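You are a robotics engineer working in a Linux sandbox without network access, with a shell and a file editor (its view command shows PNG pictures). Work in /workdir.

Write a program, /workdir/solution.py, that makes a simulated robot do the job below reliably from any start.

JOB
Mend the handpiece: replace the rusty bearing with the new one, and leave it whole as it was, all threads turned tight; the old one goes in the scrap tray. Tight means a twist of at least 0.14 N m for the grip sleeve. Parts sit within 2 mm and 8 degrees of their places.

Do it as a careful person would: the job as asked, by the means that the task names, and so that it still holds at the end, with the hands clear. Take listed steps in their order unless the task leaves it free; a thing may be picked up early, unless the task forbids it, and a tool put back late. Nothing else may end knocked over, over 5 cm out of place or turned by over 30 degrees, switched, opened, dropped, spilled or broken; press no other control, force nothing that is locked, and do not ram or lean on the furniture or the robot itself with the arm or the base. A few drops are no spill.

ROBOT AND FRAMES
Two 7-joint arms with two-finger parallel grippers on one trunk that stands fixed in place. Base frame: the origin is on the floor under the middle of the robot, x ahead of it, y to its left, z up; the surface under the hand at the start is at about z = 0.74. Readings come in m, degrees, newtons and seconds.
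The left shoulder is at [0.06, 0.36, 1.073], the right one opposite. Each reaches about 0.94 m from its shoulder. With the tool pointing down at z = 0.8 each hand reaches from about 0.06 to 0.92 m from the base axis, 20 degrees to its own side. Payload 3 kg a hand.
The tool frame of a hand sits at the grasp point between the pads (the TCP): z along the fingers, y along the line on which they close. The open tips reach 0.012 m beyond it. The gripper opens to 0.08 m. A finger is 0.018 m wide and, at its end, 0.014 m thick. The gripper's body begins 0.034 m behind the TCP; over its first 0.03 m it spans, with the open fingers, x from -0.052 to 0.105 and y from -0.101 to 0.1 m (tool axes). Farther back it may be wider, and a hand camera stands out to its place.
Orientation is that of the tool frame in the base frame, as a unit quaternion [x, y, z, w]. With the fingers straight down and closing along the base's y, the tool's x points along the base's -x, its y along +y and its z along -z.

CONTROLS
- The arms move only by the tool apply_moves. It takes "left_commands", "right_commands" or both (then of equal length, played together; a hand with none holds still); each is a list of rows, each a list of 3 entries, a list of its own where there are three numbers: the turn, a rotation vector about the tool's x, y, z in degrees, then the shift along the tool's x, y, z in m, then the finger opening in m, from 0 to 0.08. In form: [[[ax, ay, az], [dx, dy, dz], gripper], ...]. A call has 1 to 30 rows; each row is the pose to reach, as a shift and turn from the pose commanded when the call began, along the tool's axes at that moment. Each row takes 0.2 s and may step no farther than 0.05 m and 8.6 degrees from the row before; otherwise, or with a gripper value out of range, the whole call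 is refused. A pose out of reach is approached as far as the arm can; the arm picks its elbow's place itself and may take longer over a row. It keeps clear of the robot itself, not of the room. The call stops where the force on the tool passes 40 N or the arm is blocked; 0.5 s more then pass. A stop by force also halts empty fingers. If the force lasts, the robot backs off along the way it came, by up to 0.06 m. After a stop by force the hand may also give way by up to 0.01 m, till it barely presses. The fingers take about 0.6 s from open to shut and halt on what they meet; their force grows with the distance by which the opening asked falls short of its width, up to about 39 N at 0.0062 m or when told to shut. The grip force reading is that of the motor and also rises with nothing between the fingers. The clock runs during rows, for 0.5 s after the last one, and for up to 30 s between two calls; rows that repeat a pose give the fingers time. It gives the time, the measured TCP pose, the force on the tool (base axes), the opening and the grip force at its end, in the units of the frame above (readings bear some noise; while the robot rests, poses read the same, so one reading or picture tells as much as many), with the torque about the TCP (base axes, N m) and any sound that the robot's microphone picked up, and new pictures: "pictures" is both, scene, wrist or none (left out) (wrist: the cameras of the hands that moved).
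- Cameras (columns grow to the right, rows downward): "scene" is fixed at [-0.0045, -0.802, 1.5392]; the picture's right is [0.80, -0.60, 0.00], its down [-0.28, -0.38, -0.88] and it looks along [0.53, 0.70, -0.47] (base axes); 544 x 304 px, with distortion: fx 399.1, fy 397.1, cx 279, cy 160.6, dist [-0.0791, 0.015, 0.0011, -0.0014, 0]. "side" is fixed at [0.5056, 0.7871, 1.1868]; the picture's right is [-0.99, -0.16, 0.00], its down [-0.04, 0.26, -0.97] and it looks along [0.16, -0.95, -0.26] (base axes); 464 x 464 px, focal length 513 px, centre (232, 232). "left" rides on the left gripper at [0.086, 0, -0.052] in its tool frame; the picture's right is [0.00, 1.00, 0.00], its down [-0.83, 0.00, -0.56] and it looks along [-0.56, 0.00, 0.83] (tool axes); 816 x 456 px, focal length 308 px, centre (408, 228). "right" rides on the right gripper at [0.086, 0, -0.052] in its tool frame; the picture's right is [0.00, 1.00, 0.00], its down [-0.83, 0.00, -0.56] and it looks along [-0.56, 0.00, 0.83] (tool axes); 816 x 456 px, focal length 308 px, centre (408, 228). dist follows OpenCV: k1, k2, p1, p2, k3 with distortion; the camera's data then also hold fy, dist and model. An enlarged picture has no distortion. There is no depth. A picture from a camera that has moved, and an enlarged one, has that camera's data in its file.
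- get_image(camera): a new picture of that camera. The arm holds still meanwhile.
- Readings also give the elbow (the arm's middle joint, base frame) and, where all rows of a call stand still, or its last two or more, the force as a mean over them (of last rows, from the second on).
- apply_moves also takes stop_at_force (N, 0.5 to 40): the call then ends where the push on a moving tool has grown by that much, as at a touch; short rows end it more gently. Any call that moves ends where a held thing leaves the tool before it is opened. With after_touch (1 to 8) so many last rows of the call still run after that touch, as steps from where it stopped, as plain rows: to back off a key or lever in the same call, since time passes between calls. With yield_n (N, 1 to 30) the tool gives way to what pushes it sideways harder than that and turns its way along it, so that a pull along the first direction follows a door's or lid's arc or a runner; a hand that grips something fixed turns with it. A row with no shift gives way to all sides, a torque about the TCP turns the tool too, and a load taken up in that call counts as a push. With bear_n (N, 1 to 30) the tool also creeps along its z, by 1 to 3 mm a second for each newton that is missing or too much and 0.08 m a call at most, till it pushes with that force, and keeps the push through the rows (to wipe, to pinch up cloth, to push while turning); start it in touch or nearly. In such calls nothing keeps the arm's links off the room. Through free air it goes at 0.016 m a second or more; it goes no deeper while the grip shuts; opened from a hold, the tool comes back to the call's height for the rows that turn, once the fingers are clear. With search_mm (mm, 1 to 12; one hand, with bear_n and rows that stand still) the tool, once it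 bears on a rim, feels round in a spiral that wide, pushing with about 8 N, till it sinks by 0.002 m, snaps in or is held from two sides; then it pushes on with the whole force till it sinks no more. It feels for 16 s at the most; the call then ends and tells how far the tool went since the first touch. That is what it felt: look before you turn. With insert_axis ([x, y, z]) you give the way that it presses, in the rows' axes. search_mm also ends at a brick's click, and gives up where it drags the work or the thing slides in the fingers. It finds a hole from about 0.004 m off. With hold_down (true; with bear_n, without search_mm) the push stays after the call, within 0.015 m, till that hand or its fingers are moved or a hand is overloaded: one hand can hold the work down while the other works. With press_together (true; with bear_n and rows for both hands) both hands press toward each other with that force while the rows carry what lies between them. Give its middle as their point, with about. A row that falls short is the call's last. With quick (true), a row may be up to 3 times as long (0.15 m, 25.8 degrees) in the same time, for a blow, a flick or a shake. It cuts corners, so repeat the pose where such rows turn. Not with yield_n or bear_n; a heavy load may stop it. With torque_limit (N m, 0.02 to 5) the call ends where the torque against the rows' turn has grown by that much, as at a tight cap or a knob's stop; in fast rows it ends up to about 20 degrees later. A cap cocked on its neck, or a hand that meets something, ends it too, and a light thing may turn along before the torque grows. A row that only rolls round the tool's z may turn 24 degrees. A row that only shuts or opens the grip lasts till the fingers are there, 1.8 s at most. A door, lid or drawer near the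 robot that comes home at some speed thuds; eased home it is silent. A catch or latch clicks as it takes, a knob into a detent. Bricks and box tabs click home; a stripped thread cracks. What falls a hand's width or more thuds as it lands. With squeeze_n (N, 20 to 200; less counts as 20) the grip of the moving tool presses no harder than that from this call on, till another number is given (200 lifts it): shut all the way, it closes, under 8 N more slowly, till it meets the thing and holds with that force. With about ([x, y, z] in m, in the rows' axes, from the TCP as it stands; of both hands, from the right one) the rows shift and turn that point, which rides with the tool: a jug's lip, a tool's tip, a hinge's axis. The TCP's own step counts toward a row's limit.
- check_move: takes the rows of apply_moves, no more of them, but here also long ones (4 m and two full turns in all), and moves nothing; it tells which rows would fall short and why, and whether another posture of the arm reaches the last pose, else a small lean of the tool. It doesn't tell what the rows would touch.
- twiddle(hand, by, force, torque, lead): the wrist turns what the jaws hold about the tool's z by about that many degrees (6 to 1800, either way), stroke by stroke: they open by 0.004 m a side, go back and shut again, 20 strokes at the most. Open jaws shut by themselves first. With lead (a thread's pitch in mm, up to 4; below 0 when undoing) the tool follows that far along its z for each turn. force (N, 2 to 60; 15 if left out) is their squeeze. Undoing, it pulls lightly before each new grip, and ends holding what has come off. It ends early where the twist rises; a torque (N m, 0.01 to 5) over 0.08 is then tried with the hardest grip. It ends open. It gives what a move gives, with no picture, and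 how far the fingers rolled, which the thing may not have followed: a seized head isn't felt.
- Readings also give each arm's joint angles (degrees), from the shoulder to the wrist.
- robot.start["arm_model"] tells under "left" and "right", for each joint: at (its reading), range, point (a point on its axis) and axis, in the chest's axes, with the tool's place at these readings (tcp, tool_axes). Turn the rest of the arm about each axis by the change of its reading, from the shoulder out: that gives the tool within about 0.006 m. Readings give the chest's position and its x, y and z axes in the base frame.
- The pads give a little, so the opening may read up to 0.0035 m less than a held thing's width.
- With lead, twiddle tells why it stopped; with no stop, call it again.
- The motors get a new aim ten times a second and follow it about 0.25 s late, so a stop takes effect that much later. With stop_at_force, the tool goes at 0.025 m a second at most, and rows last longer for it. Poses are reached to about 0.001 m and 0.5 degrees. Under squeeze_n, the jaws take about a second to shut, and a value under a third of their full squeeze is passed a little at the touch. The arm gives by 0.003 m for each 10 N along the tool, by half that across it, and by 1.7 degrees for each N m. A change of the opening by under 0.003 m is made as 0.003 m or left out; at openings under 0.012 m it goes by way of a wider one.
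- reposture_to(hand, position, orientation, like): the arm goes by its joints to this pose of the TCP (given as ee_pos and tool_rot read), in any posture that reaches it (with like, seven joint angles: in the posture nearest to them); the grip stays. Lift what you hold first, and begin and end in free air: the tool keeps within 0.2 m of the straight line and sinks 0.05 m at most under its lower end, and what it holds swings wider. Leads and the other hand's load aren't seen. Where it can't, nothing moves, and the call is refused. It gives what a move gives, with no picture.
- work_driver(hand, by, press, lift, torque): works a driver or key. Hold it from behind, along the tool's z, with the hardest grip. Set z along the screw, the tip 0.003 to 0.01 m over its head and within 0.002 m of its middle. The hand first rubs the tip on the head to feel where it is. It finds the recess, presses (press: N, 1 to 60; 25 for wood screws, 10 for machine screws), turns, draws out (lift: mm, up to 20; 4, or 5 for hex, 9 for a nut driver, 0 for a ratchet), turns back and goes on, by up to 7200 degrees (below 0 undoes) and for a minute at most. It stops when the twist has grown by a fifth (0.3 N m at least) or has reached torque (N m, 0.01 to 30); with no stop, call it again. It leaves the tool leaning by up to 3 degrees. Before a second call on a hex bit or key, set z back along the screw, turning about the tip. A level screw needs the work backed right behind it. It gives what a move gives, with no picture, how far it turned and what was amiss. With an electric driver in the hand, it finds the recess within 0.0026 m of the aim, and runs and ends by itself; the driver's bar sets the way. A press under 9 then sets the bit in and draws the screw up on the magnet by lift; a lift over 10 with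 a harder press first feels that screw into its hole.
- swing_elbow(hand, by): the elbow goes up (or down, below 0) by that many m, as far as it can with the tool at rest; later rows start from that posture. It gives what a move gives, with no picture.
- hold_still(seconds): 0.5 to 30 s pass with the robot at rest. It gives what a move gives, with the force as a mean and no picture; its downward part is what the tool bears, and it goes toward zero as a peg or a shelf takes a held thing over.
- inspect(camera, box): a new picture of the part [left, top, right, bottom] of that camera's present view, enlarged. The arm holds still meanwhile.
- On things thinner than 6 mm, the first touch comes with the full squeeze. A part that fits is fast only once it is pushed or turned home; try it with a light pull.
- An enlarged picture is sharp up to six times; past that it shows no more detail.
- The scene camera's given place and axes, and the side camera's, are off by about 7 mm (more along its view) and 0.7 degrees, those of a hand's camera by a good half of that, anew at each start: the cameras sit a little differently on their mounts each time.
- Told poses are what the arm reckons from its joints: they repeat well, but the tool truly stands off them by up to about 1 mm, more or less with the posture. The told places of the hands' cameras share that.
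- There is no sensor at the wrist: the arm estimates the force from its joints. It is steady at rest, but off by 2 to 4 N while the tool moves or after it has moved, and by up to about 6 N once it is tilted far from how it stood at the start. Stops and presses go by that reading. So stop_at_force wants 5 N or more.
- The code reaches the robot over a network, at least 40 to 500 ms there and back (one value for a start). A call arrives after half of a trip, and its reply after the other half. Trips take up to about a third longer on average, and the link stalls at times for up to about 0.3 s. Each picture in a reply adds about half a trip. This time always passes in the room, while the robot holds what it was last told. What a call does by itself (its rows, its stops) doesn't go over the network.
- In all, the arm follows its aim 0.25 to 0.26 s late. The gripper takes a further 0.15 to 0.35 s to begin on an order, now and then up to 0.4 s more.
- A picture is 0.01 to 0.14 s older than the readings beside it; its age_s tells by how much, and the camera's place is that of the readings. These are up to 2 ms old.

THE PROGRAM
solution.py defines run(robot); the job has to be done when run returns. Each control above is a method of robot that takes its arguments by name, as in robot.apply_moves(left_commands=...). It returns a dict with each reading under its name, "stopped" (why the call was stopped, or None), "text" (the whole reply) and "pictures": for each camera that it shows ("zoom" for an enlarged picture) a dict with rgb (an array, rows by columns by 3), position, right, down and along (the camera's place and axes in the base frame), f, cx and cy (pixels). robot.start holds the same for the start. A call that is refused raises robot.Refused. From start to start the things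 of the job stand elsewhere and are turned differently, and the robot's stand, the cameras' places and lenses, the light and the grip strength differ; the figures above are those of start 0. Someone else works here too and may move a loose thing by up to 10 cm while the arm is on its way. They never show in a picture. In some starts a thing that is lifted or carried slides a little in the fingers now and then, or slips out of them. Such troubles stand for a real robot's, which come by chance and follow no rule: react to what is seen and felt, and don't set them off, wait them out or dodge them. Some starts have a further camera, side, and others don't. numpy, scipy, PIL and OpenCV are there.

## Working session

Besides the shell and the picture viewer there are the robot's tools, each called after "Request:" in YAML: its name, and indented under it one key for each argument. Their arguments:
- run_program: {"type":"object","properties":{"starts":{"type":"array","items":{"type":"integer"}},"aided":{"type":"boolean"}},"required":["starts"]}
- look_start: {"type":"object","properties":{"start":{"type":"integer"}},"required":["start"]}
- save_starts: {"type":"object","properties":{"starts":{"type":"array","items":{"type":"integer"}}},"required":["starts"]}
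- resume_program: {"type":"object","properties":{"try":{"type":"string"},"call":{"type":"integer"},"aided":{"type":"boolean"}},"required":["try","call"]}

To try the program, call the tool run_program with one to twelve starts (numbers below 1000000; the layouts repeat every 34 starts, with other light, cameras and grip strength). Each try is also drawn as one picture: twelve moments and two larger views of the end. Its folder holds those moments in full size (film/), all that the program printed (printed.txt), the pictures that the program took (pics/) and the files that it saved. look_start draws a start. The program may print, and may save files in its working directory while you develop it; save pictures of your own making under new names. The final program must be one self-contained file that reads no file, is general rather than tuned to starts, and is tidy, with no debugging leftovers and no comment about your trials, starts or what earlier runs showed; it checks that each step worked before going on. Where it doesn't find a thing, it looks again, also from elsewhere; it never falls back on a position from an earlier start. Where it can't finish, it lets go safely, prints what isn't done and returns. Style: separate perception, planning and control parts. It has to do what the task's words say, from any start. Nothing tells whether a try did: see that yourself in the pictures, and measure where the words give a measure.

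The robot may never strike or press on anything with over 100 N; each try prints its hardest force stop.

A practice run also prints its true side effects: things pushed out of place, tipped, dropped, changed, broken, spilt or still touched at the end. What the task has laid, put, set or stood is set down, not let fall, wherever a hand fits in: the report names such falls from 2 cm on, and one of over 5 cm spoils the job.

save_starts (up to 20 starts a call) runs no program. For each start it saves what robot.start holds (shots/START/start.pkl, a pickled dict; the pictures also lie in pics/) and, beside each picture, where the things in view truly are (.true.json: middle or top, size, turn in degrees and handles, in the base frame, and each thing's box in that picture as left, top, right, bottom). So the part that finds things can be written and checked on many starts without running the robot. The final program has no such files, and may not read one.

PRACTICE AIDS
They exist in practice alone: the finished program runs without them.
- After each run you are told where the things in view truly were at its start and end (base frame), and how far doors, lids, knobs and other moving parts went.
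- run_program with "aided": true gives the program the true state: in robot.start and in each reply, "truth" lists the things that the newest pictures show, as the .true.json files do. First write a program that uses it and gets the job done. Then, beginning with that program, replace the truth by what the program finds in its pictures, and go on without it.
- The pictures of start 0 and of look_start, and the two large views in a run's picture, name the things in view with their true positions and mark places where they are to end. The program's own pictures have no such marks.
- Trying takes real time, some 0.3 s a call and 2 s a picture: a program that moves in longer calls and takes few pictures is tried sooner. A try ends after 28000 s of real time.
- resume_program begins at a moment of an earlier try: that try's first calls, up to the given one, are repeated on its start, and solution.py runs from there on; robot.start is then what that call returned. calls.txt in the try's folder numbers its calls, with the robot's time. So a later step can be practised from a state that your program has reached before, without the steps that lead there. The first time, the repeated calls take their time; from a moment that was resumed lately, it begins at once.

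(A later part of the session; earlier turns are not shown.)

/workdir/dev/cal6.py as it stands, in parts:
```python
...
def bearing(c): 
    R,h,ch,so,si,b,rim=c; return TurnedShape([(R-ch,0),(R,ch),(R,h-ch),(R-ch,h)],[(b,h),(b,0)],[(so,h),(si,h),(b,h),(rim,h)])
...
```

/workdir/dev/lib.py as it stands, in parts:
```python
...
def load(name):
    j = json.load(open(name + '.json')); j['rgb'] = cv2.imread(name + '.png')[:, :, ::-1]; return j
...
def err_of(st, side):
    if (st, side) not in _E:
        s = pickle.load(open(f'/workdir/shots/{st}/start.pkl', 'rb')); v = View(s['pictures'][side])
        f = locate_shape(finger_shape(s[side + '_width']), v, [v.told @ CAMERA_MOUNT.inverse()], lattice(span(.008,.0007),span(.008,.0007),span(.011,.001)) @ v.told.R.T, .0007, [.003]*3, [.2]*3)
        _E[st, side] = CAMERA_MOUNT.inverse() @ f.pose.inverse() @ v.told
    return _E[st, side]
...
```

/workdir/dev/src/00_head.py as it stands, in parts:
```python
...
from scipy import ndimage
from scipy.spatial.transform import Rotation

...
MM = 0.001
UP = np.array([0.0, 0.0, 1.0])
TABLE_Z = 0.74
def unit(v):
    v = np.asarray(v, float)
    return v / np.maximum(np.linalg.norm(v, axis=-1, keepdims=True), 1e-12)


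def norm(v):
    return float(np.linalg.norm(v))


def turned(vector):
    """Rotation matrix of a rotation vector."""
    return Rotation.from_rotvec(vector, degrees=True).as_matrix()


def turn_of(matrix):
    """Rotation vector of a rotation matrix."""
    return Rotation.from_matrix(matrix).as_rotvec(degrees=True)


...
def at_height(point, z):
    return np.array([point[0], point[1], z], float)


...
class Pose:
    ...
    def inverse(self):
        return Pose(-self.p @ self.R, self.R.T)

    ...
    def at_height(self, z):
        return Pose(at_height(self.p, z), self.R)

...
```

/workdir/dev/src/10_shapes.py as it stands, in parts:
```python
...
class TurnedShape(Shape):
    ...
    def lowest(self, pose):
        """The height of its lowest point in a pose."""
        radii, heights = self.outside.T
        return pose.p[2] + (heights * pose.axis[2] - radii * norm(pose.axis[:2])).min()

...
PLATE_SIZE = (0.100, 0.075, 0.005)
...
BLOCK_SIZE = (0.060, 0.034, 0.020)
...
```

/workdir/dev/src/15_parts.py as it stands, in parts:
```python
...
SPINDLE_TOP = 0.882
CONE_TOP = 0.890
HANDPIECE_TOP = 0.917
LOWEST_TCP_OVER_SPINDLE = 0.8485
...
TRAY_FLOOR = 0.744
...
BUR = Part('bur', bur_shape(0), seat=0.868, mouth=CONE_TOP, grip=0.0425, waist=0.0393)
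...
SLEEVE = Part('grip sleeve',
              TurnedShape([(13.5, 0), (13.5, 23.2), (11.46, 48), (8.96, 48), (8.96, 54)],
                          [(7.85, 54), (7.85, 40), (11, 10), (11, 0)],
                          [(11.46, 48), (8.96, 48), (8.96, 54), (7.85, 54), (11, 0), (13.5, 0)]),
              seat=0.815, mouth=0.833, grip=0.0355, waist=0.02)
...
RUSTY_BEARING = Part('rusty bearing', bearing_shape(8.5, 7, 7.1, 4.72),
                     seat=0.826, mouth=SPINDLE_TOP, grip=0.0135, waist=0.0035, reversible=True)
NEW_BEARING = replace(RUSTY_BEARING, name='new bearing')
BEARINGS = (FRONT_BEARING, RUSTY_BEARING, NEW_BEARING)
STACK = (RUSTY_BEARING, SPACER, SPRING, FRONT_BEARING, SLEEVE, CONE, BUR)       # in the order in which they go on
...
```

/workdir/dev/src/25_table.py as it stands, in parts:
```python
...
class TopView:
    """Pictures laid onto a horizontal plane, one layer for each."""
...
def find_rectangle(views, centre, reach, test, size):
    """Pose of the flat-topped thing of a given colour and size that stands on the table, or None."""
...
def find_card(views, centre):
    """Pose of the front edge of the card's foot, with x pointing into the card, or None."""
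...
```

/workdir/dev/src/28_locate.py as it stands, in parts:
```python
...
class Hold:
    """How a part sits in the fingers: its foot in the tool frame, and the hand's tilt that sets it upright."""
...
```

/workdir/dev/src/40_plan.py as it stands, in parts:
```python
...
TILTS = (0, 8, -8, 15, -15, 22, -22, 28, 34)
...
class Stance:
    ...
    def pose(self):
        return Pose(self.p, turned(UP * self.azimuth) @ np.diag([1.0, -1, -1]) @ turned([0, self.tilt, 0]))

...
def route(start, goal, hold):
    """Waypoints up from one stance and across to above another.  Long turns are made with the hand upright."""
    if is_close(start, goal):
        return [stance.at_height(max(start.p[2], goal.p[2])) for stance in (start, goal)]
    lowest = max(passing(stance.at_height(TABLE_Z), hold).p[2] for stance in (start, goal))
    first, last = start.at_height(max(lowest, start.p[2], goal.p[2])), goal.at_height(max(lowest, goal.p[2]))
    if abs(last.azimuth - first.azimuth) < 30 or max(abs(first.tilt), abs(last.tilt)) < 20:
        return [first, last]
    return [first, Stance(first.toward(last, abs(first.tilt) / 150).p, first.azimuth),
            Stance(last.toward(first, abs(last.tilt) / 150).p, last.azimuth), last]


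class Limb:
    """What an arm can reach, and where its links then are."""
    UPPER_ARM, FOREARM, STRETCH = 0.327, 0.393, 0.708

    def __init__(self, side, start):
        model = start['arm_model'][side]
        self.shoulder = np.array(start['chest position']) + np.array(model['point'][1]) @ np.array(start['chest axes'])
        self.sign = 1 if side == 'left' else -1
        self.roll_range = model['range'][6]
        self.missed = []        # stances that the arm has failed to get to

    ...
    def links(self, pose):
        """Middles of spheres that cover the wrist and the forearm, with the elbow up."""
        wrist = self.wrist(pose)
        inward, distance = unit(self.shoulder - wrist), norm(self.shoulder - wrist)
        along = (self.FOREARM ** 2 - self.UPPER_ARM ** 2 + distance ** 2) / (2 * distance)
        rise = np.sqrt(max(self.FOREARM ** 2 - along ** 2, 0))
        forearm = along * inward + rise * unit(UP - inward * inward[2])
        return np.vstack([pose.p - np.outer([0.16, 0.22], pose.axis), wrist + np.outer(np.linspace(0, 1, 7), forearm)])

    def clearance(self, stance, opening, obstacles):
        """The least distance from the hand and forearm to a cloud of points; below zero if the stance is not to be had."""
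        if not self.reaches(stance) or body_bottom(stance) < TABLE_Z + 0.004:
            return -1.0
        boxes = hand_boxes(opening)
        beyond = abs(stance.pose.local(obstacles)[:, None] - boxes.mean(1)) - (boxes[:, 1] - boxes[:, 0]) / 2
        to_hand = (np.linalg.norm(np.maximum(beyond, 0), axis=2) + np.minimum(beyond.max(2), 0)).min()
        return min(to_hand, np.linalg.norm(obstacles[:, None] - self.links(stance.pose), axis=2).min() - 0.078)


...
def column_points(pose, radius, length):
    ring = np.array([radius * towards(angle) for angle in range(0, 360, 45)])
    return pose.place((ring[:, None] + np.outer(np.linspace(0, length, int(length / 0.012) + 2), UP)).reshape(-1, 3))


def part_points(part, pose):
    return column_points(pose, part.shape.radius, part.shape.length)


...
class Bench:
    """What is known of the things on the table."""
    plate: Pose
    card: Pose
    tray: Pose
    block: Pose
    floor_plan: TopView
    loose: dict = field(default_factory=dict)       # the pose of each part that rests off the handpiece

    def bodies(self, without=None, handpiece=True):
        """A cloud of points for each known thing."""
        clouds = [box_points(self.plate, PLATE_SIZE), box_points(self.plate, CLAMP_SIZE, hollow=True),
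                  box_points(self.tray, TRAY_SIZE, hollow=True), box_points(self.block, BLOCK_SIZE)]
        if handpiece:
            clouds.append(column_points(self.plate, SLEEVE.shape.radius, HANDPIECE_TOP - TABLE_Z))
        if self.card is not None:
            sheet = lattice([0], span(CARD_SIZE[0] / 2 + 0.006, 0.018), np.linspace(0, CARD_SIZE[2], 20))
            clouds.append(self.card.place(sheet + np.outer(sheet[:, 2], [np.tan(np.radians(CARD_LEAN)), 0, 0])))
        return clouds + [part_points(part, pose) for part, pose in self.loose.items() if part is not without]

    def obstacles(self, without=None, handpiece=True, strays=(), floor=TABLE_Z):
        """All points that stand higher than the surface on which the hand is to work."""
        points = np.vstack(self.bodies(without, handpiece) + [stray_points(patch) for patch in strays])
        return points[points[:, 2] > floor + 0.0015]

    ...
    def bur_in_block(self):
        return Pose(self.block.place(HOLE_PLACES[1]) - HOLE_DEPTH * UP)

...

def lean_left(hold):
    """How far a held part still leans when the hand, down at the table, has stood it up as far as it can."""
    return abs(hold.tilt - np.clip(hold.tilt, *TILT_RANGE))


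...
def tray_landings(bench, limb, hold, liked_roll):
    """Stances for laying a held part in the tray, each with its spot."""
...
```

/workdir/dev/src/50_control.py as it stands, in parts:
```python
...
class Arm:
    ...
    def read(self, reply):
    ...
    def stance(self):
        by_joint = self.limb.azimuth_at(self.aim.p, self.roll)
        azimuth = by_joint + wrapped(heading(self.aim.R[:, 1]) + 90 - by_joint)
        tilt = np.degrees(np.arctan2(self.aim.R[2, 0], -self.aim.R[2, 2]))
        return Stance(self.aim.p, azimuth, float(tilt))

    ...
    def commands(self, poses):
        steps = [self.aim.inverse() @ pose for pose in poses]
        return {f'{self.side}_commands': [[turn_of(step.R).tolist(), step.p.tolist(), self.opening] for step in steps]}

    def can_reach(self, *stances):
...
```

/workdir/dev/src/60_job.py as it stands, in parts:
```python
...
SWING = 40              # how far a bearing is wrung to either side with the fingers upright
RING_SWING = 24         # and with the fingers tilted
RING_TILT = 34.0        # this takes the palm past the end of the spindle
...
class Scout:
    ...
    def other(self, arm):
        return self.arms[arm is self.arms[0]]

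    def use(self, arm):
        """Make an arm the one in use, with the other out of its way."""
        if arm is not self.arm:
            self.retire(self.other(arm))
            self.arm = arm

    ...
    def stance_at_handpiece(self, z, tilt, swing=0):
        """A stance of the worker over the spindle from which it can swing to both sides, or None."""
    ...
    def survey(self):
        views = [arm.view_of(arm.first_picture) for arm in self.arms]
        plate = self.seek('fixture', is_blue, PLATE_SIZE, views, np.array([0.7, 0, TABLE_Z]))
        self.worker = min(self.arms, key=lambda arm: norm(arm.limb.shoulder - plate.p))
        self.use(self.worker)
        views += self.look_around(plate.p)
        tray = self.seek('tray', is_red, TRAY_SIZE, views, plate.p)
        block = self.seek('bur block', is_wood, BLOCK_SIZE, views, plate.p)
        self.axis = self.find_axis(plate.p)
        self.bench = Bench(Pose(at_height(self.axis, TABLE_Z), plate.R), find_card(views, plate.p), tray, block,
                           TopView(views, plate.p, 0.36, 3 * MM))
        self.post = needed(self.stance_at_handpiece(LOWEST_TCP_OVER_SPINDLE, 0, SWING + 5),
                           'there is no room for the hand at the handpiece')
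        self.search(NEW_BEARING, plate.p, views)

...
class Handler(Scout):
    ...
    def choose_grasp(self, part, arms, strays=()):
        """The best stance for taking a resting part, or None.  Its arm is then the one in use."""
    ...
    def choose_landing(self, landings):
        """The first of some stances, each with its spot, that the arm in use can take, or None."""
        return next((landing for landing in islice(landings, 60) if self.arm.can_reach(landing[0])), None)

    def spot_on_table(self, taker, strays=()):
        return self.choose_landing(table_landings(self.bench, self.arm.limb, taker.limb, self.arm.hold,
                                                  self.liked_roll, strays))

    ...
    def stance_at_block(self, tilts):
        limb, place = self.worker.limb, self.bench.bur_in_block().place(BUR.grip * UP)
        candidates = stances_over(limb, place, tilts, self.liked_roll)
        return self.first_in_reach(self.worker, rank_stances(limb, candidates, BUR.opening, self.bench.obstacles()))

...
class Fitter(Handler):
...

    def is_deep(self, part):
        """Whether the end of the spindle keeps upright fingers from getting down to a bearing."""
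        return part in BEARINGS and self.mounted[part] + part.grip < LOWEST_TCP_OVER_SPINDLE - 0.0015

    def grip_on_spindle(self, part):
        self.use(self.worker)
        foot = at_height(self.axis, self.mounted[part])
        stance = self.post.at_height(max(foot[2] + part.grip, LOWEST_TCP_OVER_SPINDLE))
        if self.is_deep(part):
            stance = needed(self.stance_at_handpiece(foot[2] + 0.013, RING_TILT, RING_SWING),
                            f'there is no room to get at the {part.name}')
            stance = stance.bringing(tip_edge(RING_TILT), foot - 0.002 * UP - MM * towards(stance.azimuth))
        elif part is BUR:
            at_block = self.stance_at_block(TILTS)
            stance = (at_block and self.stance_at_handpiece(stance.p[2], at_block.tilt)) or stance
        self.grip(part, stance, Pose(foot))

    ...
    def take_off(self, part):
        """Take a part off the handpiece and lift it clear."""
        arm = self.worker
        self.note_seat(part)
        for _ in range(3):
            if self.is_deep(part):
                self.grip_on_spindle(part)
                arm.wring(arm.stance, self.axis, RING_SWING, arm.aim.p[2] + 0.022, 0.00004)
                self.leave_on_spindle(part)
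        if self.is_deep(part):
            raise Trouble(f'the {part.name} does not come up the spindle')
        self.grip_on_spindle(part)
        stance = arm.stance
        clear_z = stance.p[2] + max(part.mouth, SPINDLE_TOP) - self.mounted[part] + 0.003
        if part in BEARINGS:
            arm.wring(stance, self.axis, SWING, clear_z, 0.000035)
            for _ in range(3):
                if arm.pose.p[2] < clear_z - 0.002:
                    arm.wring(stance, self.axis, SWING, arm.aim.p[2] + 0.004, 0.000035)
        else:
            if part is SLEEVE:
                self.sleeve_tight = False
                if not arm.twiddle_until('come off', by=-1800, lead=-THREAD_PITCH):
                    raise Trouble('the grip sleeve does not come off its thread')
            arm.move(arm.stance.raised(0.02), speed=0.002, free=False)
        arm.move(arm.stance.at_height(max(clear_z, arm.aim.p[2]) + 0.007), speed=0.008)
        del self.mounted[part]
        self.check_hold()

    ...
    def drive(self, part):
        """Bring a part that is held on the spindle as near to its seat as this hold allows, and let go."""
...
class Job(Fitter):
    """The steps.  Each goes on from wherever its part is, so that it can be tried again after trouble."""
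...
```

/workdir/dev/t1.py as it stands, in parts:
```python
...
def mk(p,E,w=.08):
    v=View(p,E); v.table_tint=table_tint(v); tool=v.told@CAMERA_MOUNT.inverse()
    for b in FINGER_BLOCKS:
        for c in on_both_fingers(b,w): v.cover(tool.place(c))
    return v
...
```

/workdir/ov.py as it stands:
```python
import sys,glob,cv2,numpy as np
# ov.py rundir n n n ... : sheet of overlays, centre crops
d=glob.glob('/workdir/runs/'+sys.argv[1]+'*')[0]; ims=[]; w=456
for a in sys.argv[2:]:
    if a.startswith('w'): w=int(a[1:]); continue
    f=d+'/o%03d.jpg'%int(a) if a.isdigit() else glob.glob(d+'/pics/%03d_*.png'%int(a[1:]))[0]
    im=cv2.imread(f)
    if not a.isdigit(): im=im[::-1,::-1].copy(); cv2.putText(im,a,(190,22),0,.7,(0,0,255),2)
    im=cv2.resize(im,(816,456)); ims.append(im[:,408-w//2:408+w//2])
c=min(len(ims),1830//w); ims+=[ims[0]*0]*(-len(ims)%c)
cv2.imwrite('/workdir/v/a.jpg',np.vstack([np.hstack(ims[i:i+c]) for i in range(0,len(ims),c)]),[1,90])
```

```bash
cd /workdir/dev; python3 - <<'EOF'
import re
def sub(f, a, b, n=1):
    s=open('src/'+f).read(); assert s.count(a)>=1, (f,a); assert n==0 or s.count(a)==n, (f,a,s.count(a)); open('src/'+f,'w').write(s.replace(a,b))
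# links
sub('40_plan.py', """        return np.vstack([pose.p - np.outer([0.16, 0.22], pose.axis), wrist + np.outer(np.linspace(0, 1, 7), forearm)])
""", """        spine, aside = wrist + np.outer(np.linspace(0, 1, 9), forearm), 0.06 * unit(np.cross(forearm, pose.axis))
        return np.vstack([pose.p - np.outer([0.15, 0.19, 0.23], pose.axis), spine - aside, spine, spine + aside])
""")
sub('40_plan.py', "return min(to_hand, np.linalg.norm(obstacles[:, None] - self.links(stance.pose), axis=2).min() - 0.078)", "return min(to_hand, cdist(obstacles, self.links(stance.pose)).min() - self.GIRTH)")
sub('40_plan.py', "UPPER_ARM, FOREARM, STRETCH = 0.327, 0.393, 0.708", "UPPER_ARM, FOREARM, STRETCH, GIRTH = 0.327, 0.393, 0.708, 0.06")
sub('00_head.py', "from scipy.spatial.transform", "from scipy.spatial.distance import cdist\nfrom scipy.spatial.transform")
# state-dependent handpiece
sub('40_plan.py', """    floor_plan: TopView
""", """    floor_plan: TopView
    mounted: dict                                   # the height of each part that is on the handpiece
""")
sub('40_plan.py', """            clouds.append(column_points(self.plate, SLEEVE.shape.radius, HANDPIECE_TOP - TABLE_Z))
""", """            clouds += [column_points(self.plate, radius, top - TABLE_Z) for radius, top in BARE_HANDPIECE]
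            clouds += [part_points(part, Pose(at_height(self.plate.p, z))) for part, z in self.mounted.items()]
""")
sub('15_parts.py', "CONE_TOP = 0.890\n", "BARE_HANDPIECE = ((0.0135, 0.826), (0.003, SPINDLE_TOP))      # radius and top of its body and of its spindle\nCONE_TOP = 0.890\n")
sub('60_job.py', "TopView(views, plate.p, 0.36, 3 * MM))", "TopView(views, plate.p, 0.36, 3 * MM), self.mounted)")
# route
sub('40_plan.py', "start.at_height(max(lowest, start.p[2], goal.p[2]))", "start.at_height(max(lowest, start.p[2]))")
# unwrap
sub('50_control.py', """        steps = [self.aim.inverse() @ pose for pose in poses]
        return {f'{self.side}_commands': [[turn_of(step.R).tolist(), step.p.tolist(), self.opening] for step in steps]}
""", """        rows, turn = [], np.zeros(3)
        for step in (self.aim.inverse() @ pose for pose in poses):
            short = turn_of(step.R)
            turn = min(short, short - 360 * unit(short), key=lambda way, before=turn: norm(way - before))
            rows.append([turn.tolist(), step.p.tolist(), self.opening])
        return {f'{self.side}_commands': rows}
""")
# deep
sub('60_job.py', '''    def is_deep(self, part):
        """Whether the end of the spindle keeps upright fingers from getting down to a bearing."""
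        return part in BEARINGS and self.mounted[part] + part.grip < LOWEST_TCP_OVER_SPINDLE - 0.0015

    def grip_on_spindle(self, part):
        self.use(self.worker)
''', '''    def grip_on_spindle(self, part, lowest=np.inf):
        """Grip a mounted part so that it can be pulled off, or brought down to a height."""
        self.use(self.worker)
''')
sub('60_job.py', "        if self.is_deep(part):\n            stance = needed", "        if is_deep(part, min(foot[2], lowest)):\n            stance = needed")
sub('60_job.py', "self.is_deep(part)", "is_deep(part, self.mounted[part])", 2)
sub('60_job.py', "            self.grip_on_spindle(part)\n            self.drive(part)", "            self.grip_on_spindle(part, part.seat)\n            self.drive(part)")
sub('40_plan.py', "def lean_left(hold):", '''def is_deep(part, height):
    """Whether the end of the spindle keeps upright fingers from getting down to a bearing at a height."""
    return part in BEARINGS and height + part.grip < LOWEST_TCP_OVER_SPINDLE - 0.0015


def lean_left(hold):''')
EOF
cat > t5.py <<'EOF'
from t1 import *
import sys
class FA:
    def __init__(s, side, st): s.side=side; s.limb=Limb(side, st); s.hold=None
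    def can_reach(s,*a): return True
for s in map(int, sys.argv[1:]) if sys.argv[1:] else range(34):
    t0=time.time()
    st=pickle.load(open(f'/workdir/shots/{s}/start.pkl','rb')); V=[mk(st['pictures'][k],err_of(s,k)) for k in('left','right')]
    T={}
    for f in glob.glob(f'/workdir/shots/{s}/pics/*.true.json'):
        for t in json.load(open(f))['things']:
            if 'centre' in t: T[t['name']]=t
    H=at_height(T['grip sleeve']['centre'],TABLE_Z); sg=1 if H[1]>-.03 else -1
    P=find_rectangle(V,np.array([.7,0,0]),.5,is_blue,PLATE_SIZE); B=find_rectangle(V,H,.45,is_wood,BLOCK_SIZE) or Pose(H+sg*np.array([.08,.2,0]),P.R)
    Tr=Pose(at_height(T['scrap tray']['centre'],TABLE_Z),turned(UP*T['scrap tray']['yaw'])); C=find_card(V,H)
    j=Job.__new__(Job); j.arms=[FA(k,st) for k in('left','right')]; j.use=lambda a: setattr(j,'arm',a); j.liked_roll=0; j.axis=H
    j.worker=j.arm=min(j.arms,key=lambda a: norm(a.limb.shoulder-H)); j.mounted={p:p.seat for p in STACK}
    j.bench=b=Bench(Pose(H,P.R),C,Tr,B,TopView(V,H,.36,3*MM),j.mounted); b.loose[NEW_BEARING]=Pose(at_height(T['bearing']['centre'],TABLE_Z))
    o=[]
    def d(nm,x,op=None,obs=None):
        o.append(nm+(' NONE!!' if x is None else ' %s%d/%d'%(j.arm.side[0] if j.arm is not j.worker else '',x.azimuth,x.tilt)+('' if obs is None else '(%d)'%(j.arm.limb.clearance(x,op,obs)*1e3)))); j.arm=j.worker
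    d('post',j.stance_at_handpiece(LOWEST_TCP_OVER_SPINDLE,0,SWING+5)); d('ring',j.stance_at_handpiece(.839,RING_TILT,RING_SWING)); d('blk',j.stance_at_block(TILTS),BUR.opening,b.obstacles())
    del j.mounted[BUR]; b.loose[BUR]=b.bur_in_block()
    for p in STACK[-2:0:-1]:
        del j.mounted[p]; j.arm.hold=Hold(p,np.array([0,0,p.grip]),0.); l=j.spot_on_table(j.worker)
        if l is None: o.append(p.name+' NO SPOT!!')
        else: b.loose[p]=Pose(l[1])
    del j.mounted[RUSTY_BEARING]; j.arm.hold=Hold(RUSTY_BEARING,np.array([0,0,.0135]),0.)
    l=j.choose_landing(tray_landings(b,j.arm.limb,j.arm.hold,0)); d('tray',l and l[0],RUSTY_BEARING.opening,b.obstacles(floor=TRAY_FLOOR))
    if l is None:
        j.arm=j.other(j.worker); l=j.choose_landing(tray_landings(b,j.arm.limb,j.worker.hold,0)); d('tray2',l and l[0])
    for p in (NEW_BEARING,*STACK[1:]):
        if p in b.loose:
            d(p.name[-7:],j.choose_grasp(p,(j.worker,j.other(j.worker))),p.opening,b.obstacles(p,floor=p.shape.lowest(b.loose[p]))); del b.loose[p]; j.mounted[p]=p.seat
    print(s,'' if C else 'nocard',' | '.join(o),'%.0fs'%(time.time()-t0))
EOF
python3 t5.py
```

```text
0  post 155/0 | ring 224/34 | blk 167/0(15) | tray -11/8(8) | bearing 168/0(22) | spacer 95/0(18) | spring 118/0(15) | bearing 234/0(15) |  sleeve 132/0(15) | se cone 160/0(15) | bur 167/0(15) 2s
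1 nocard post 205/0 | ring 214/34 | blk 184/0(15) | tray 272/0(8) | bearing 191/0(13) | spacer 203/0(22) | spring 182/0(15) | bearing 118/0(18) |  sleeve 232/0(17) | se cone 305/0(15) | bur 184/0(15) 3sTraceback (most recent call last):
  File "/workdir/dev/t5.py", line 15, in <module>
    Tr=Pose(at_height(T['scrap tray']['centre'],TABLE_Z),turned(UP*T['scrap tray']['yaw'])); C=find_card(V,H)
                      ~^^^^^^^^^^^^^^
KeyError: 'scrap tray'
```

```bash
cd /workdir/dev; ls ../shots | tr '\n' ' '; sed -i "s|    H=at_height(T\['grip sleeve'\]|    if 'scrap tray' not in T: T['scrap tray']=dict(centre=[.5,-.4,0],yaw=0); print('notray',end=' ')\n    H=at_height(T['grip sleeve']|" t5.py; python3 t5.py $(seq 2 33) 2>&1 | cut -c1-220
```

```text
0 1 10 11 12 13 14 15 16 17 18 19 2 20 21 22 23 24 25 26 27 28 29 3 30 31 32 33 4 5 6 7 8 9 notray 2  post 160/0 | ring 69/34 | blk 171/0(15) | tray NONE!! | tray2 r119/0 | bearing 115/0(19) | spacer 53/0(16) | spring 171/0(18) | bearing 239/0(17) |  sleeve 162/0(15) | se cone 125/0(15) | bur 171/0(15) 5s
3  post 164/0 | ring 243/34 | blk 175/0(15) | tray 2/8(7) | bearing 161/0(40) | spacer -37/0(15) | spring 107/0(21) | bearing 121/0(16) |  sleeve 162/0(18) | se cone 53/0(15) | bur 175/0(15) 2s
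notray 4  post 158/0 | ring 37/34 | blk 28/8(14) | tray NONE!! | tray2 r119/0 | bearing -44/28(14) | spacer 98/0(18) | spring 110/0(20) | bearing 255/0(15) |  sleeve 149/0(17) | se cone 154/0(15) | bur 28/8(14) 5s
5  post 161/0 | ring 50/34 | blk 41/8(14) | tray -21/28(7) | bearing 102/0(11) | spacer 247/0(20) | spring 206/0(22) | bearing 122/0(18) |  sleeve 141/0(16) | se cone 126/0(15) | bur 41/8(14) 2s
notray 6  post 155/0 | ring 224/34 | blk 167/0(15) | tray NONE!! | tray2 r119/0 | bearing 111/0(15) | spacer 48/0(15) | spring 108/0(21) | bearing 120/0(17) |  sleeve 132/0(15) | se cone 234/0(15) | bur 167/0(15) 5s
7  post 163/0 | ring 162/34 | blk 175/0(15) | tray 220/0(9) | bearing 149/-8(21) | spacer 261/0(15) | spring 99/0(15) | bearing 119/0(17) |  sleeve 129/0(18) | se cone 232/0(15) | bur 175/0(15) 4s
8  post 165/0 | ring 64/34 | blk 45/8(14) | tray 230/0(9) | bearing -13/34(7) | spacer 38/0(24) | spring 222/0(20) | bearing 209/0(18) |  sleeve 237/0(18) | se cone 183/0(15) | bur 45/8(14) 4s
notray 9  post 156/0 | ring 55/34 | blk 167/0(15) | tray NONE!! | tray2 r119/0 | bearing 155/0(27) | spacer 231/0(15) | spring 120/0(15) | bearing 173/0(15) |  sleeve 134/0(23) | se cone 147/0(16) | bur 167/0(15) 5s
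notray 10  post 156/0 | ring 55/34 | blk 168/0(15) | tray NONE!! | tray2 r119/0 | bearing 235/0(15) | spacer 126/0(15) | spring 109/0(21) | bearing 29/0(17) |  sleeve 150/0(19) | se cone 174/0(16) | bur 168/0(15) 5s
11  post 156/0 | ring 55/34 | blk 168/0(15) | tray 8/15(8) | bearing 170/0(17) | spacer 224/0(15) | spring 207/0(15) | bearing 195/0(15) |  sleeve 107/0(15) | se cone 162/0(15) | bur 168/0(15) 2s
12  post 153/0 | ring 42/34 | blk 164/0(15) | tray 211/0(9) | bearing 142/0(21) | spacer 135/0(24) | spring 48/0(19) | bearing 157/0(20) |  sleeve 148/0(79) | se cone 116/0(21) | bur 164/0(15) 5s
notray 13  post 156/0 | ring 55/34 | blk 168/0(15) | tray NONE!! | tray2 r119/0 | bearing -27/15(27) | spacer 199/0(18) | spring 234/0(20) | bearing 109/0(20) |  sleeve 149/0(17) | se cone 185/0(15) | bur 168/0(15) 5s
notray 14  post 164/0 | ring 243/34 | blk 175/0(15) | tray NONE!! | tray2 r119/0 | bearing 188/0(15) | spacer 96/0(15) | spring 132/0(15) | bearing 27/0(16) |  sleeve 149/0(17) | se cone 234/0(15) | bur 175/0(15) 5s
notray 15  post 169/0 | ring 68/34 | blk 39/8(14) | tray NONE!! | tray2 r119/0 | bearing 174/0(23) | spacer 114/0(22) | spring 32/0(19) | bearing 199/0(15) |  sleeve 170/0(16) | se cone 125/0(15) | bur 39/8(14) 5s
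16  post 155/0 | ring 224/34 | blk 167/0(15) | tray -30/8(7) | bearing -27/8(9) | spacer 177/0(19) | spring 98/0(20) | bearing 28/0(17) |  sleeve 149/0(17) | se cone 234/0(15) | bur 167/0(15) 2s
notray 17  post 156/0 | ring 55/34 | blk 168/0(15) | tray NONE!! | tray2 r119/0 | bearing 156/0(18) | spacer 199/0(18) | spring 149/0(21) | bearing 109/0(20) |  sleeve 134/0(23) | se cone 185/0(15) | bur 168/0(15) 5s
18  post 160/0 | ring 69/34 | blk 171/0(15) | tray 217/0(9) | bearing 182/0(8) | spacer 187/0(16) | spring 177/0(20) | bearing 228/0(16) |  sleeve 164/0(41) | se cone 33/0(16) | bur 171/0(15) 3s
notray 19  post 168/0 | ring 237/34 | blk 179/0(15) | tray NONE!! | tray2 r119/0 | bearing 150/0(17) | spacer 132/0(15) | spring 205/0(16) | bearing 197/0(15) |  sleeve 145/0(19) | se cone -2/0(15) | bur 179/0(15) 5s
20  post 155/0 | ring 224/34 | blk 167/0(15) | tray 63/0(9) | bearing 109/0(17) | spacer 177/0(19) | spring 63/0(15) | bearing 251/0(15) |  sleeve 149/0(17) | se cone 234/0(15) | bur 167/0(15) 4s
21  post 165/0 | ring 64/34 | blk 55/8(14) | tray 124/-8(7) | bearing 152/0(21) | spacer 166/0(23) | spring 222/0(20) | bearing 108/0(21) |  sleeve 150/0(26) | se cone 174/0(15) | bur 55/8(14) 2s
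notray 22  post 165/0 | ring 64/34 | blk 45/8(14) | tray NONE!! | tray2 r119/0 | bearing -35/15(16) | spacer 129/0(18) | spring 242/0(17) | bearing 108/0(19) |  sleeve 157/0(21) | se cone 183/0(15) | bur 45/8(14) 5s
notray 23  post 155/0 | ring 224/34 | blk 168/0(15) | tray NONE!! | tray2 r119/0 | bearing -8/15(22) | spacer 128/0(15) | spring 201/0(15) | bearing 120/0(17) |  sleeve 144/0(17) | se cone 234/0(15) | bur 168/0(15) 5s
24  post 159/0 | ring 208/34 | blk 171/0(15) | tray 134/0(9) | bearing 159/0(15) | spacer 257/0(15) | spring 169/0(15) | bearing 255/0(15) |  sleeve 149/0(17) | se cone 155/0(15) | bur 171/0(15) 4s
25  post 156/0 | ring 55/34 | blk 167/0(15) | tray 74/-15(7) | bearing 69/0(21) | spacer 97/0(18) | spring 254/0(21) | bearing 109/0(19) |  sleeve 147/0(18) | se cone 162/0(15) | bur 167/0(15) 2s
notray 26  post 165/0 | ring 64/34 | blk 45/8(14) | tray NONE!! | tray2 r119/0 | bearing -35/15(9) | spacer 252/0(15) | spring 116/0(18) | bearing 108/0(21) |  sleeve 159/0(22) | se cone 174/0(15) | bur 45/8(14) 5s
notray 27  post 168/0 | ring 237/34 | blk 179/0(15) | tray NONE!! | tray2 r119/0 | bearing 155/0(16) | spacer 165/0(17) | spring 170/0(19) | bearing 159/0(20) |  sleeve 135/0(23) | se cone 112/0(21) | bur 179/0(15) 5s
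notray 28  post 205/0 | ring 214/34 | blk 184/0(15) | tray 119/0(9) | bearing 179/0(18) | spacer 128/0(21) | spring 252/0(20) | bearing 240/0(15) |  sleeve 239/0(21) | se cone 305/0(15) | bur 184/0(15) 4s
29  post 160/0 | ring 69/34 | blk 171/0(15) | tray 82/-22(7) | bearing 204/0(17) | spacer 131/0(17) | spring 133/0(20) | bearing 258/0(19) |  sleeve 150/0(16) | se cone 125/0(15) | bur 171/0(15) 2s
30  post 168/0 | ring 237/34 | blk 179/0(15) | tray 67/0(9) | bearing 182/0(20) | spacer 100/0(15) | spring 235/0(21) | bearing 197/0(15) |  sleeve 213/0(20) | se cone -2/0(15) | bur 179/0(15) 3s
31  post 164/0 | ring 243/34 | blk 175/0(15) | tray 2/8(7) | bearing 95/0(15) | spacer 186/0(16) | spring 97/0(23) | bearing 231/0(20) |  sleeve 149/0(17) | se cone 234/0(15) | bur 175/0(15) 2s
32  post 168/0 | ring 237/34 | blk 179/0(15) | tray 74/0(9) | bearing 162/0(11) | spacer 168/0(18) | spring 235/0(15) | bearing 197/0(15) |  sleeve 180/0(18) | se cone 112/0(18) | bur 179/0(15) 4s
notray 33  post 168/0 | ring 237/34 | blk 179/0(15) | tray NONE!! | tray2 r119/0 | bearing 150/0(35) | spacer 257/0(15) | spring 112/0(20) | bearing 235/0(21) |  sleeve 145/0(19) | se cone -2/0(15) | bur 179/0(15) 5s
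```

```bash
cd /workdir; grep -n "strays\|identify" runs/033_start22/printed.txt | head -30 | cut -c1-230; grep -n "TROUBLE" runs/033_start0/printed.txt | cut -c1-200;  sed -n '/TROUBLE/,$p' runs/033_start0/printed.txt | head -50 | cut -c1-200
```

```text
10:  40.4 c24      strays o006 ['[0.795 0.113] 15x2', '[0.775 0.113] 6x2', '[0.804 0.226] 9x2', '[0.834 0.121] 15x4', '[0.748 0.126] 8x2', '[0.755 0.114] 19x6', '[0.832 0.221] 8x4', '[0.837 0.066] 18x18', '[ 0.803 -0.066] 69x5']
13:  46.8 c27     identify new bearing False at [0.7948 0.113  0.74  ]
16:  50.4 c30     identify new bearing False at [0.7752 0.113  0.74  ]
19:  58.7 c33     identify new bearing False at [0.8037 0.2255 0.74  ]
22:  64.8 c36     identify new bearing False at [0.8342 0.121  0.74  ]
26:  81.2 c43     identify new bearing False at [0.7475 0.1265 0.74  ]
30:  91.5 c49     identify new bearing False at [0.7552 0.1144 0.74  ]
31:  99.7 c52      strays o021 ['[0.785 0.226] 10x2', '[0.834 0.123] 20x5', '[0.812 0.226] 20x2', '[0.772 0.226] 8x2', '[0.831 0.224] 9x4', '[0.829 0.071] 17x7', '[0.925 0.253] 51x8', '[0.708 0.316] 12x3', '[0.693 0.316] 12x5']
34: 105.7 c55     identify new bearing False at [0.785  0.2255 0.74  ]
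37: 112.3 c58     identify new bearing False at [0.834  0.1231 0.74  ]
41: 123.0 c64     identify new bearing True at [0.812  0.2255 0.74  ]
67: 193.4 c114      strays o037 ['[0.758 0.113] 14x2', '[0.754 0.225] 12x3', '[0.792 0.226] 40x3']
82: 332.3 c139      strays o042 ['[0.784 0.227] 54x5', '[0.753 0.113] 15x5']
96: 392.9 c168      strays o047 ['[0.835 0.068] 26x21', '[ 0.75  -0.001] 74x12', '[0.683 0.044] 7x4', '[0.678 0.051] 6x4', '[0.672 0.057] 6x4', '[0.871 0.143] 18x17']
100: 401.5 c173      strays o049 ['[0.834 0.192] 8x2', '[0.841 0.388] 9x8', '[0.877 0.156] 6x6']
113: 435.0 c196      strays o054 ['[0.835 0.067] 26x20', '[ 0.748 -0.001] 74x12', '[0.683 0.044] 7x4', '[0.678 0.051] 6x4', '[0.672 0.057] 6x4', '[0.879 0.15 ] 14x11']
117: 442.1 c201      strays o056 ['[0.78  0.229] 66x9', '[0.737 0.247] 9x4', '[0.73  0.255] 11x4', '[0.837 0.202] 20x6', '[0.714 0.274] 9x4', '[0.707 0.281] 6x3', '[0.923 0.24 ] 38x11', '[0.919 0.373] 21x12']
121: 451.8 c206      strays o058 ['[0.708 0.325] 6x6', '[0.7   0.334] 9x8', '[0.835 0.204] 36x6', '[0.908 0.38 ] 10x8', '[0.92  0.239] 26x19']
134: 486.6 c229      strays o063 ['[0.835 0.068] 25x21', '[ 0.769 -0.002] 33x4', '[0.731 0.   ] 40x11', '[0.883 0.154] 23x14']
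161: 617.5 c284       strays o070 ['[0.835 0.217] 14x4', '[0.79  0.227] 33x3', '[0.747 0.217] 15x3', '[0.747 0.204] 6x2', '[0.835 0.127] 19x3', '[0.914 0.247] 21x20', '[0.826 0.113] 17x5', '[0.71  0.204] 9x5', '[0.701 0.182] 6x3',
165: 625.4 c290      identify new bearing True at [0.8346 0.2174 0.74  ]
174: 631.1 c294       strays o074 ['[0.834 0.215] 14x3', '[0.835 0.181] 45x5', '[0.798 0.227] 12x2', '[0.835 0.148] 12x2', '[0.836 0.128] 17x3', '[0.747 0.21 ] 32x5', '[0.803 0.113] 59x4', '[0.709 0.205] 8x7', '[0.708 0.186] 12x7'
178: 638.9 c300      identify new bearing True at [0.8341 0.2145 0.74  ]
187: 644.6 c304       strays o078 ['[0.834 0.196] 6x2', '[0.834 0.214] 21x5', '[0.816 0.225] 8x2', '[0.834 0.136] 6x2', '[0.835 0.126] 15x3', '[0.747 0.209] 8x2', '[0.747 0.22 ] 11x3', '[0.803 0.113] 60x6', '[0.71  0.205] 12x5', '
191: 651.5 c309      identify new bearing True at [0.8339 0.1962 0.74  ]
200: 657.1 c313       strays o082 ['[0.834 0.193] 26x2', '[0.835 0.215] 18x4', '[0.747 0.202] 6x2', '[0.806 0.115] 71x24', '[0.747 0.21 ] 8x2', '[0.747 0.22 ] 9x3', '[0.709 0.205] 12x5', '[0.703 0.184] 16x6', '[0.835 0.066] 22x21'
204: 663.2 c318      identify new bearing True at [0.8339 0.1934 0.74  ]
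213: 668.9 c322       strays o086 ['[0.834 0.145] 10x2', '[0.833 0.217] 17x5', '[0.823 0.226] 12x2', '[0.797 0.226] 9x2', '[0.792 0.12 ] 91x21', '[0.767 0.226] 14x2', '[0.749 0.222] 19x9', '[0.835 0.068] 21x21']
217: 677.9 c328      identify new bearing True at [0.8341 0.145  0.74  ]
226: 683.5 c332       strays o090 ['[0.835 0.171] 62x5', '[0.831 0.12 ] 25x11', '[0.835 0.213] 8x2', '[0.828 0.225] 11x4', '[0.834 0.068] 20x18', '[0.748 0.117] 11x5', '[0.749 0.224] 7x4', '[0.756 0.006] 16x8']
116: 418.6 c208   TROUBLE in set_down : the left hand was stopped: stopped in row 8 (left hand): the held thing left the tool; the commanded pose is now the measured one
146: 542.8 c262   TROUBLE in pick_up : the new bearing cannot be got at
159: 559.0 c272   TROUBLE in pick_up : the new bearing cannot be got at
172: 571.9 c282   TROUBLE in pick_up : the new bearing cannot be got at
188: 590.0 c295   TROUBLE in pick_up : the new bearing cannot be got at
201: 603.1 c305   TROUBLE in pick_up : the new bearing cannot be got at
214: 616.4 c315   TROUBLE in pick_up : the new bearing cannot be got at
227: 629.5 c325   TROUBLE in pick_up : the new bearing cannot be got at
240: 642.8 c335   TROUBLE in pick_up : the new bearing cannot be got at
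 418.6 c208   TROUBLE in set_down : the left hand was stopped: stopped in row 8 (left hand): the held thing left the tool; the commanded pose is now the measured one
 418.6 c208 > recover spacer
 418.6 c208  > release 
 422.2 c211  > find spacer
 422.2 c211   > search spacer
 425.9 c214       strays o049 ['[0.732 0.123] 8x4', '[0.842 0.172] 26x20', '[0.647 0.119] 11x3', '[0.647 0.108] 6x2', '[0.638 0.119] 43x7', '[0.647 0.09 ] 6x2', '[0.749 0.305] 7x4', '[0.652 0.013] 10x
 431.2 c217        fit o050 spacer sup 0.51 seen 1.00 at [0.7214 0.1191 0.7461] lean 90.6 err [-110.6  -51.9    0. ] tilt 90
 431.2 c217        fit o051 spacer sup 0.34 seen 1.00 at [0.7275 0.1205 0.74  ] lean 0.0 err [-110.5  -50.5    0. ] tilt 90
 436.2 c220        fit o052 spacer sup 0.63 seen 1.00 at [0.719  0.1194 0.746 ] lean 89.7 err [-113.   -51.6   -0. ] tilt 90
 436.2 c220      identify spacer True at [0.7319 0.1228 0.74  ]
 436.2 c220 > lay_aside spacer
 436.2 c220 > scrap rusty bearing
 436.2 c220  > take_off rusty bearing
 442.3 c224      fit o053 rusty bearing sup 0.75 seen 1.00 at [0.6898 0.0699 0.826 ] lean 0.8 err [-0.2 -0.1  0.5] tilt 0
 451.5 c228     grip rusty bearing left p [0.6903 0.0701 0.8388] lag -0.1 w 0.0160 q7 50 tilt 34
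 468.0 c231     wring  p [0.6904 0.0698 0.8587] lag -2.2 w 0.0160
 477.2 c236      fit o054 rusty bearing sup 0.78 seen 1.00 at [0.6905 0.0694 0.8443] lean 0.6 err [ 0.5 -0.6 -1.2] tilt 0
 481.2 c238     grip rusty bearing left p [0.6899 0.0694 0.8581] lag 0.2 w 0.0151 q7 4 tilt 0
 517.5 c244     wring  p [0.6903 0.0695 0.8981] lag -0.5 w 0.0148
 518.4 c246       fit o055 rusty bearing sup 0.90 seen 0.71 at [0.6906 0.0698 0.892 ] lean 0.5 err [ 0.7 -0.2 -0.5] tilt 0
 518.4 c246     check_hold  foot [ 0.  -0.  13.3] tilt -0.4 w 0.0148
 518.4 c246  > lay_in_tray 
 522.6 c250     choose_landing  az -12 tilt 8 p [ 0.7021 -0.1246  0.7584]
 532.0 c253       fit o056 rusty bearing sup 0.93 seen 0.73 at [ 0.7051 -0.1247  0.8053] lean 8.6 err [ 0.6  0.4 -0.2] tilt 8
 532.0 c253     check_hold  foot [ 0.1 -0.  15.3] tilt -0.4 w 0.0147
 538.7 c258     feel_down  False to 0.7588 p [ 0.7022 -0.1243  0.76  ] lag 1.8 w 0.0147
 542.8 c262      fit o057 rusty bearing sup 0.89 seen 1.00 at [ 0.7038 -0.1242  0.744 ] lean 0.0 err [ 0.8 -0.2  0.5] tilt 0
 542.8 c262 > fit new bearing
 542.8 c262  > pick_up new bearing
 542.8 c262     choose_grasp new bearing None
 542.8 c262   TROUBLE in pick_up : the new bearing cannot be got at
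 542.8 c262 > recover new bearing
 542.8 c262  > release 
 546.1 c263  > find new bearing
 546.1 c263   > search new bearing
 551.1 c266       strays o058 ['[0.692 0.128] 38x5', '[0.733 0.093] 21x4', '[0.733 0.065] 21x2', '[0.734 0.029] 32x6', '[0.595 0.094] 8x4', '[0.588 0.124] 20x12', '[0.602 0.064] 18x7', '[0.578 0.1  ] 
 553.9 c269        fit o059 rusty bearing sup 0.45 seen 1.00 at [0.7036 0.121  0.7487] lean 92.8 err [106.  156.5   5.5] tilt 0
 553.9 c269        fit o060 rusty bearing sup 0.24 seen 1.00 at [0.6686 0.1215 0.74  ] lean 0.0 err [ 70.6 153.5   0.5] tilt 0
 559.0 c272        fit o061 rusty bearing sup 0.44 seen 1.00 at [0.7008 0.1188 0.7487] lean 93.4 err [103.2 154.2   5.5] tilt 0
 559.0 c272      identify new bearing True at [0.6925 0.1283 0.74  ]
 559.0 c272 > fit new bearing
 559.0 c272  > pick_up new bearing
 559.0 c272     choose_grasp new bearing None
 559.0 c272   TROUBLE in pick_up : the new bearing cannot be got at
 559.0 c272 > recover new bearing
 559.0 c272  > release 
 560.3 c273  > find new bearing
 560.3 c273   > search new bearing
 564.5 c276       strays o062 ['[0.692 0.129] 34x3', '[0.733 0.092] 38x3', '[0.734 0.04 ] 56x8', '[0.591 0.123] 20x10', '[0.601 0.066] 19x7', '[0.588 0.096] 41x25', '[0.824 0.179] 11x4', '[0.84 0.17] 
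 567.5 c279        fit o063 rusty bearing sup 0.46 seen 1.00 at [0.7146 0.1205 0.7487] lean 93.3 err [116.1 155.9   5.5] tilt 0
```

```bash
cd /workdir; python3 ov.py 033_start22 w816 6 21 47 56 && cp v/a.jpg v/b.jpg; python3 ov.py 033_start0 w816 49 52 58 61
```

```text
(no output)
```

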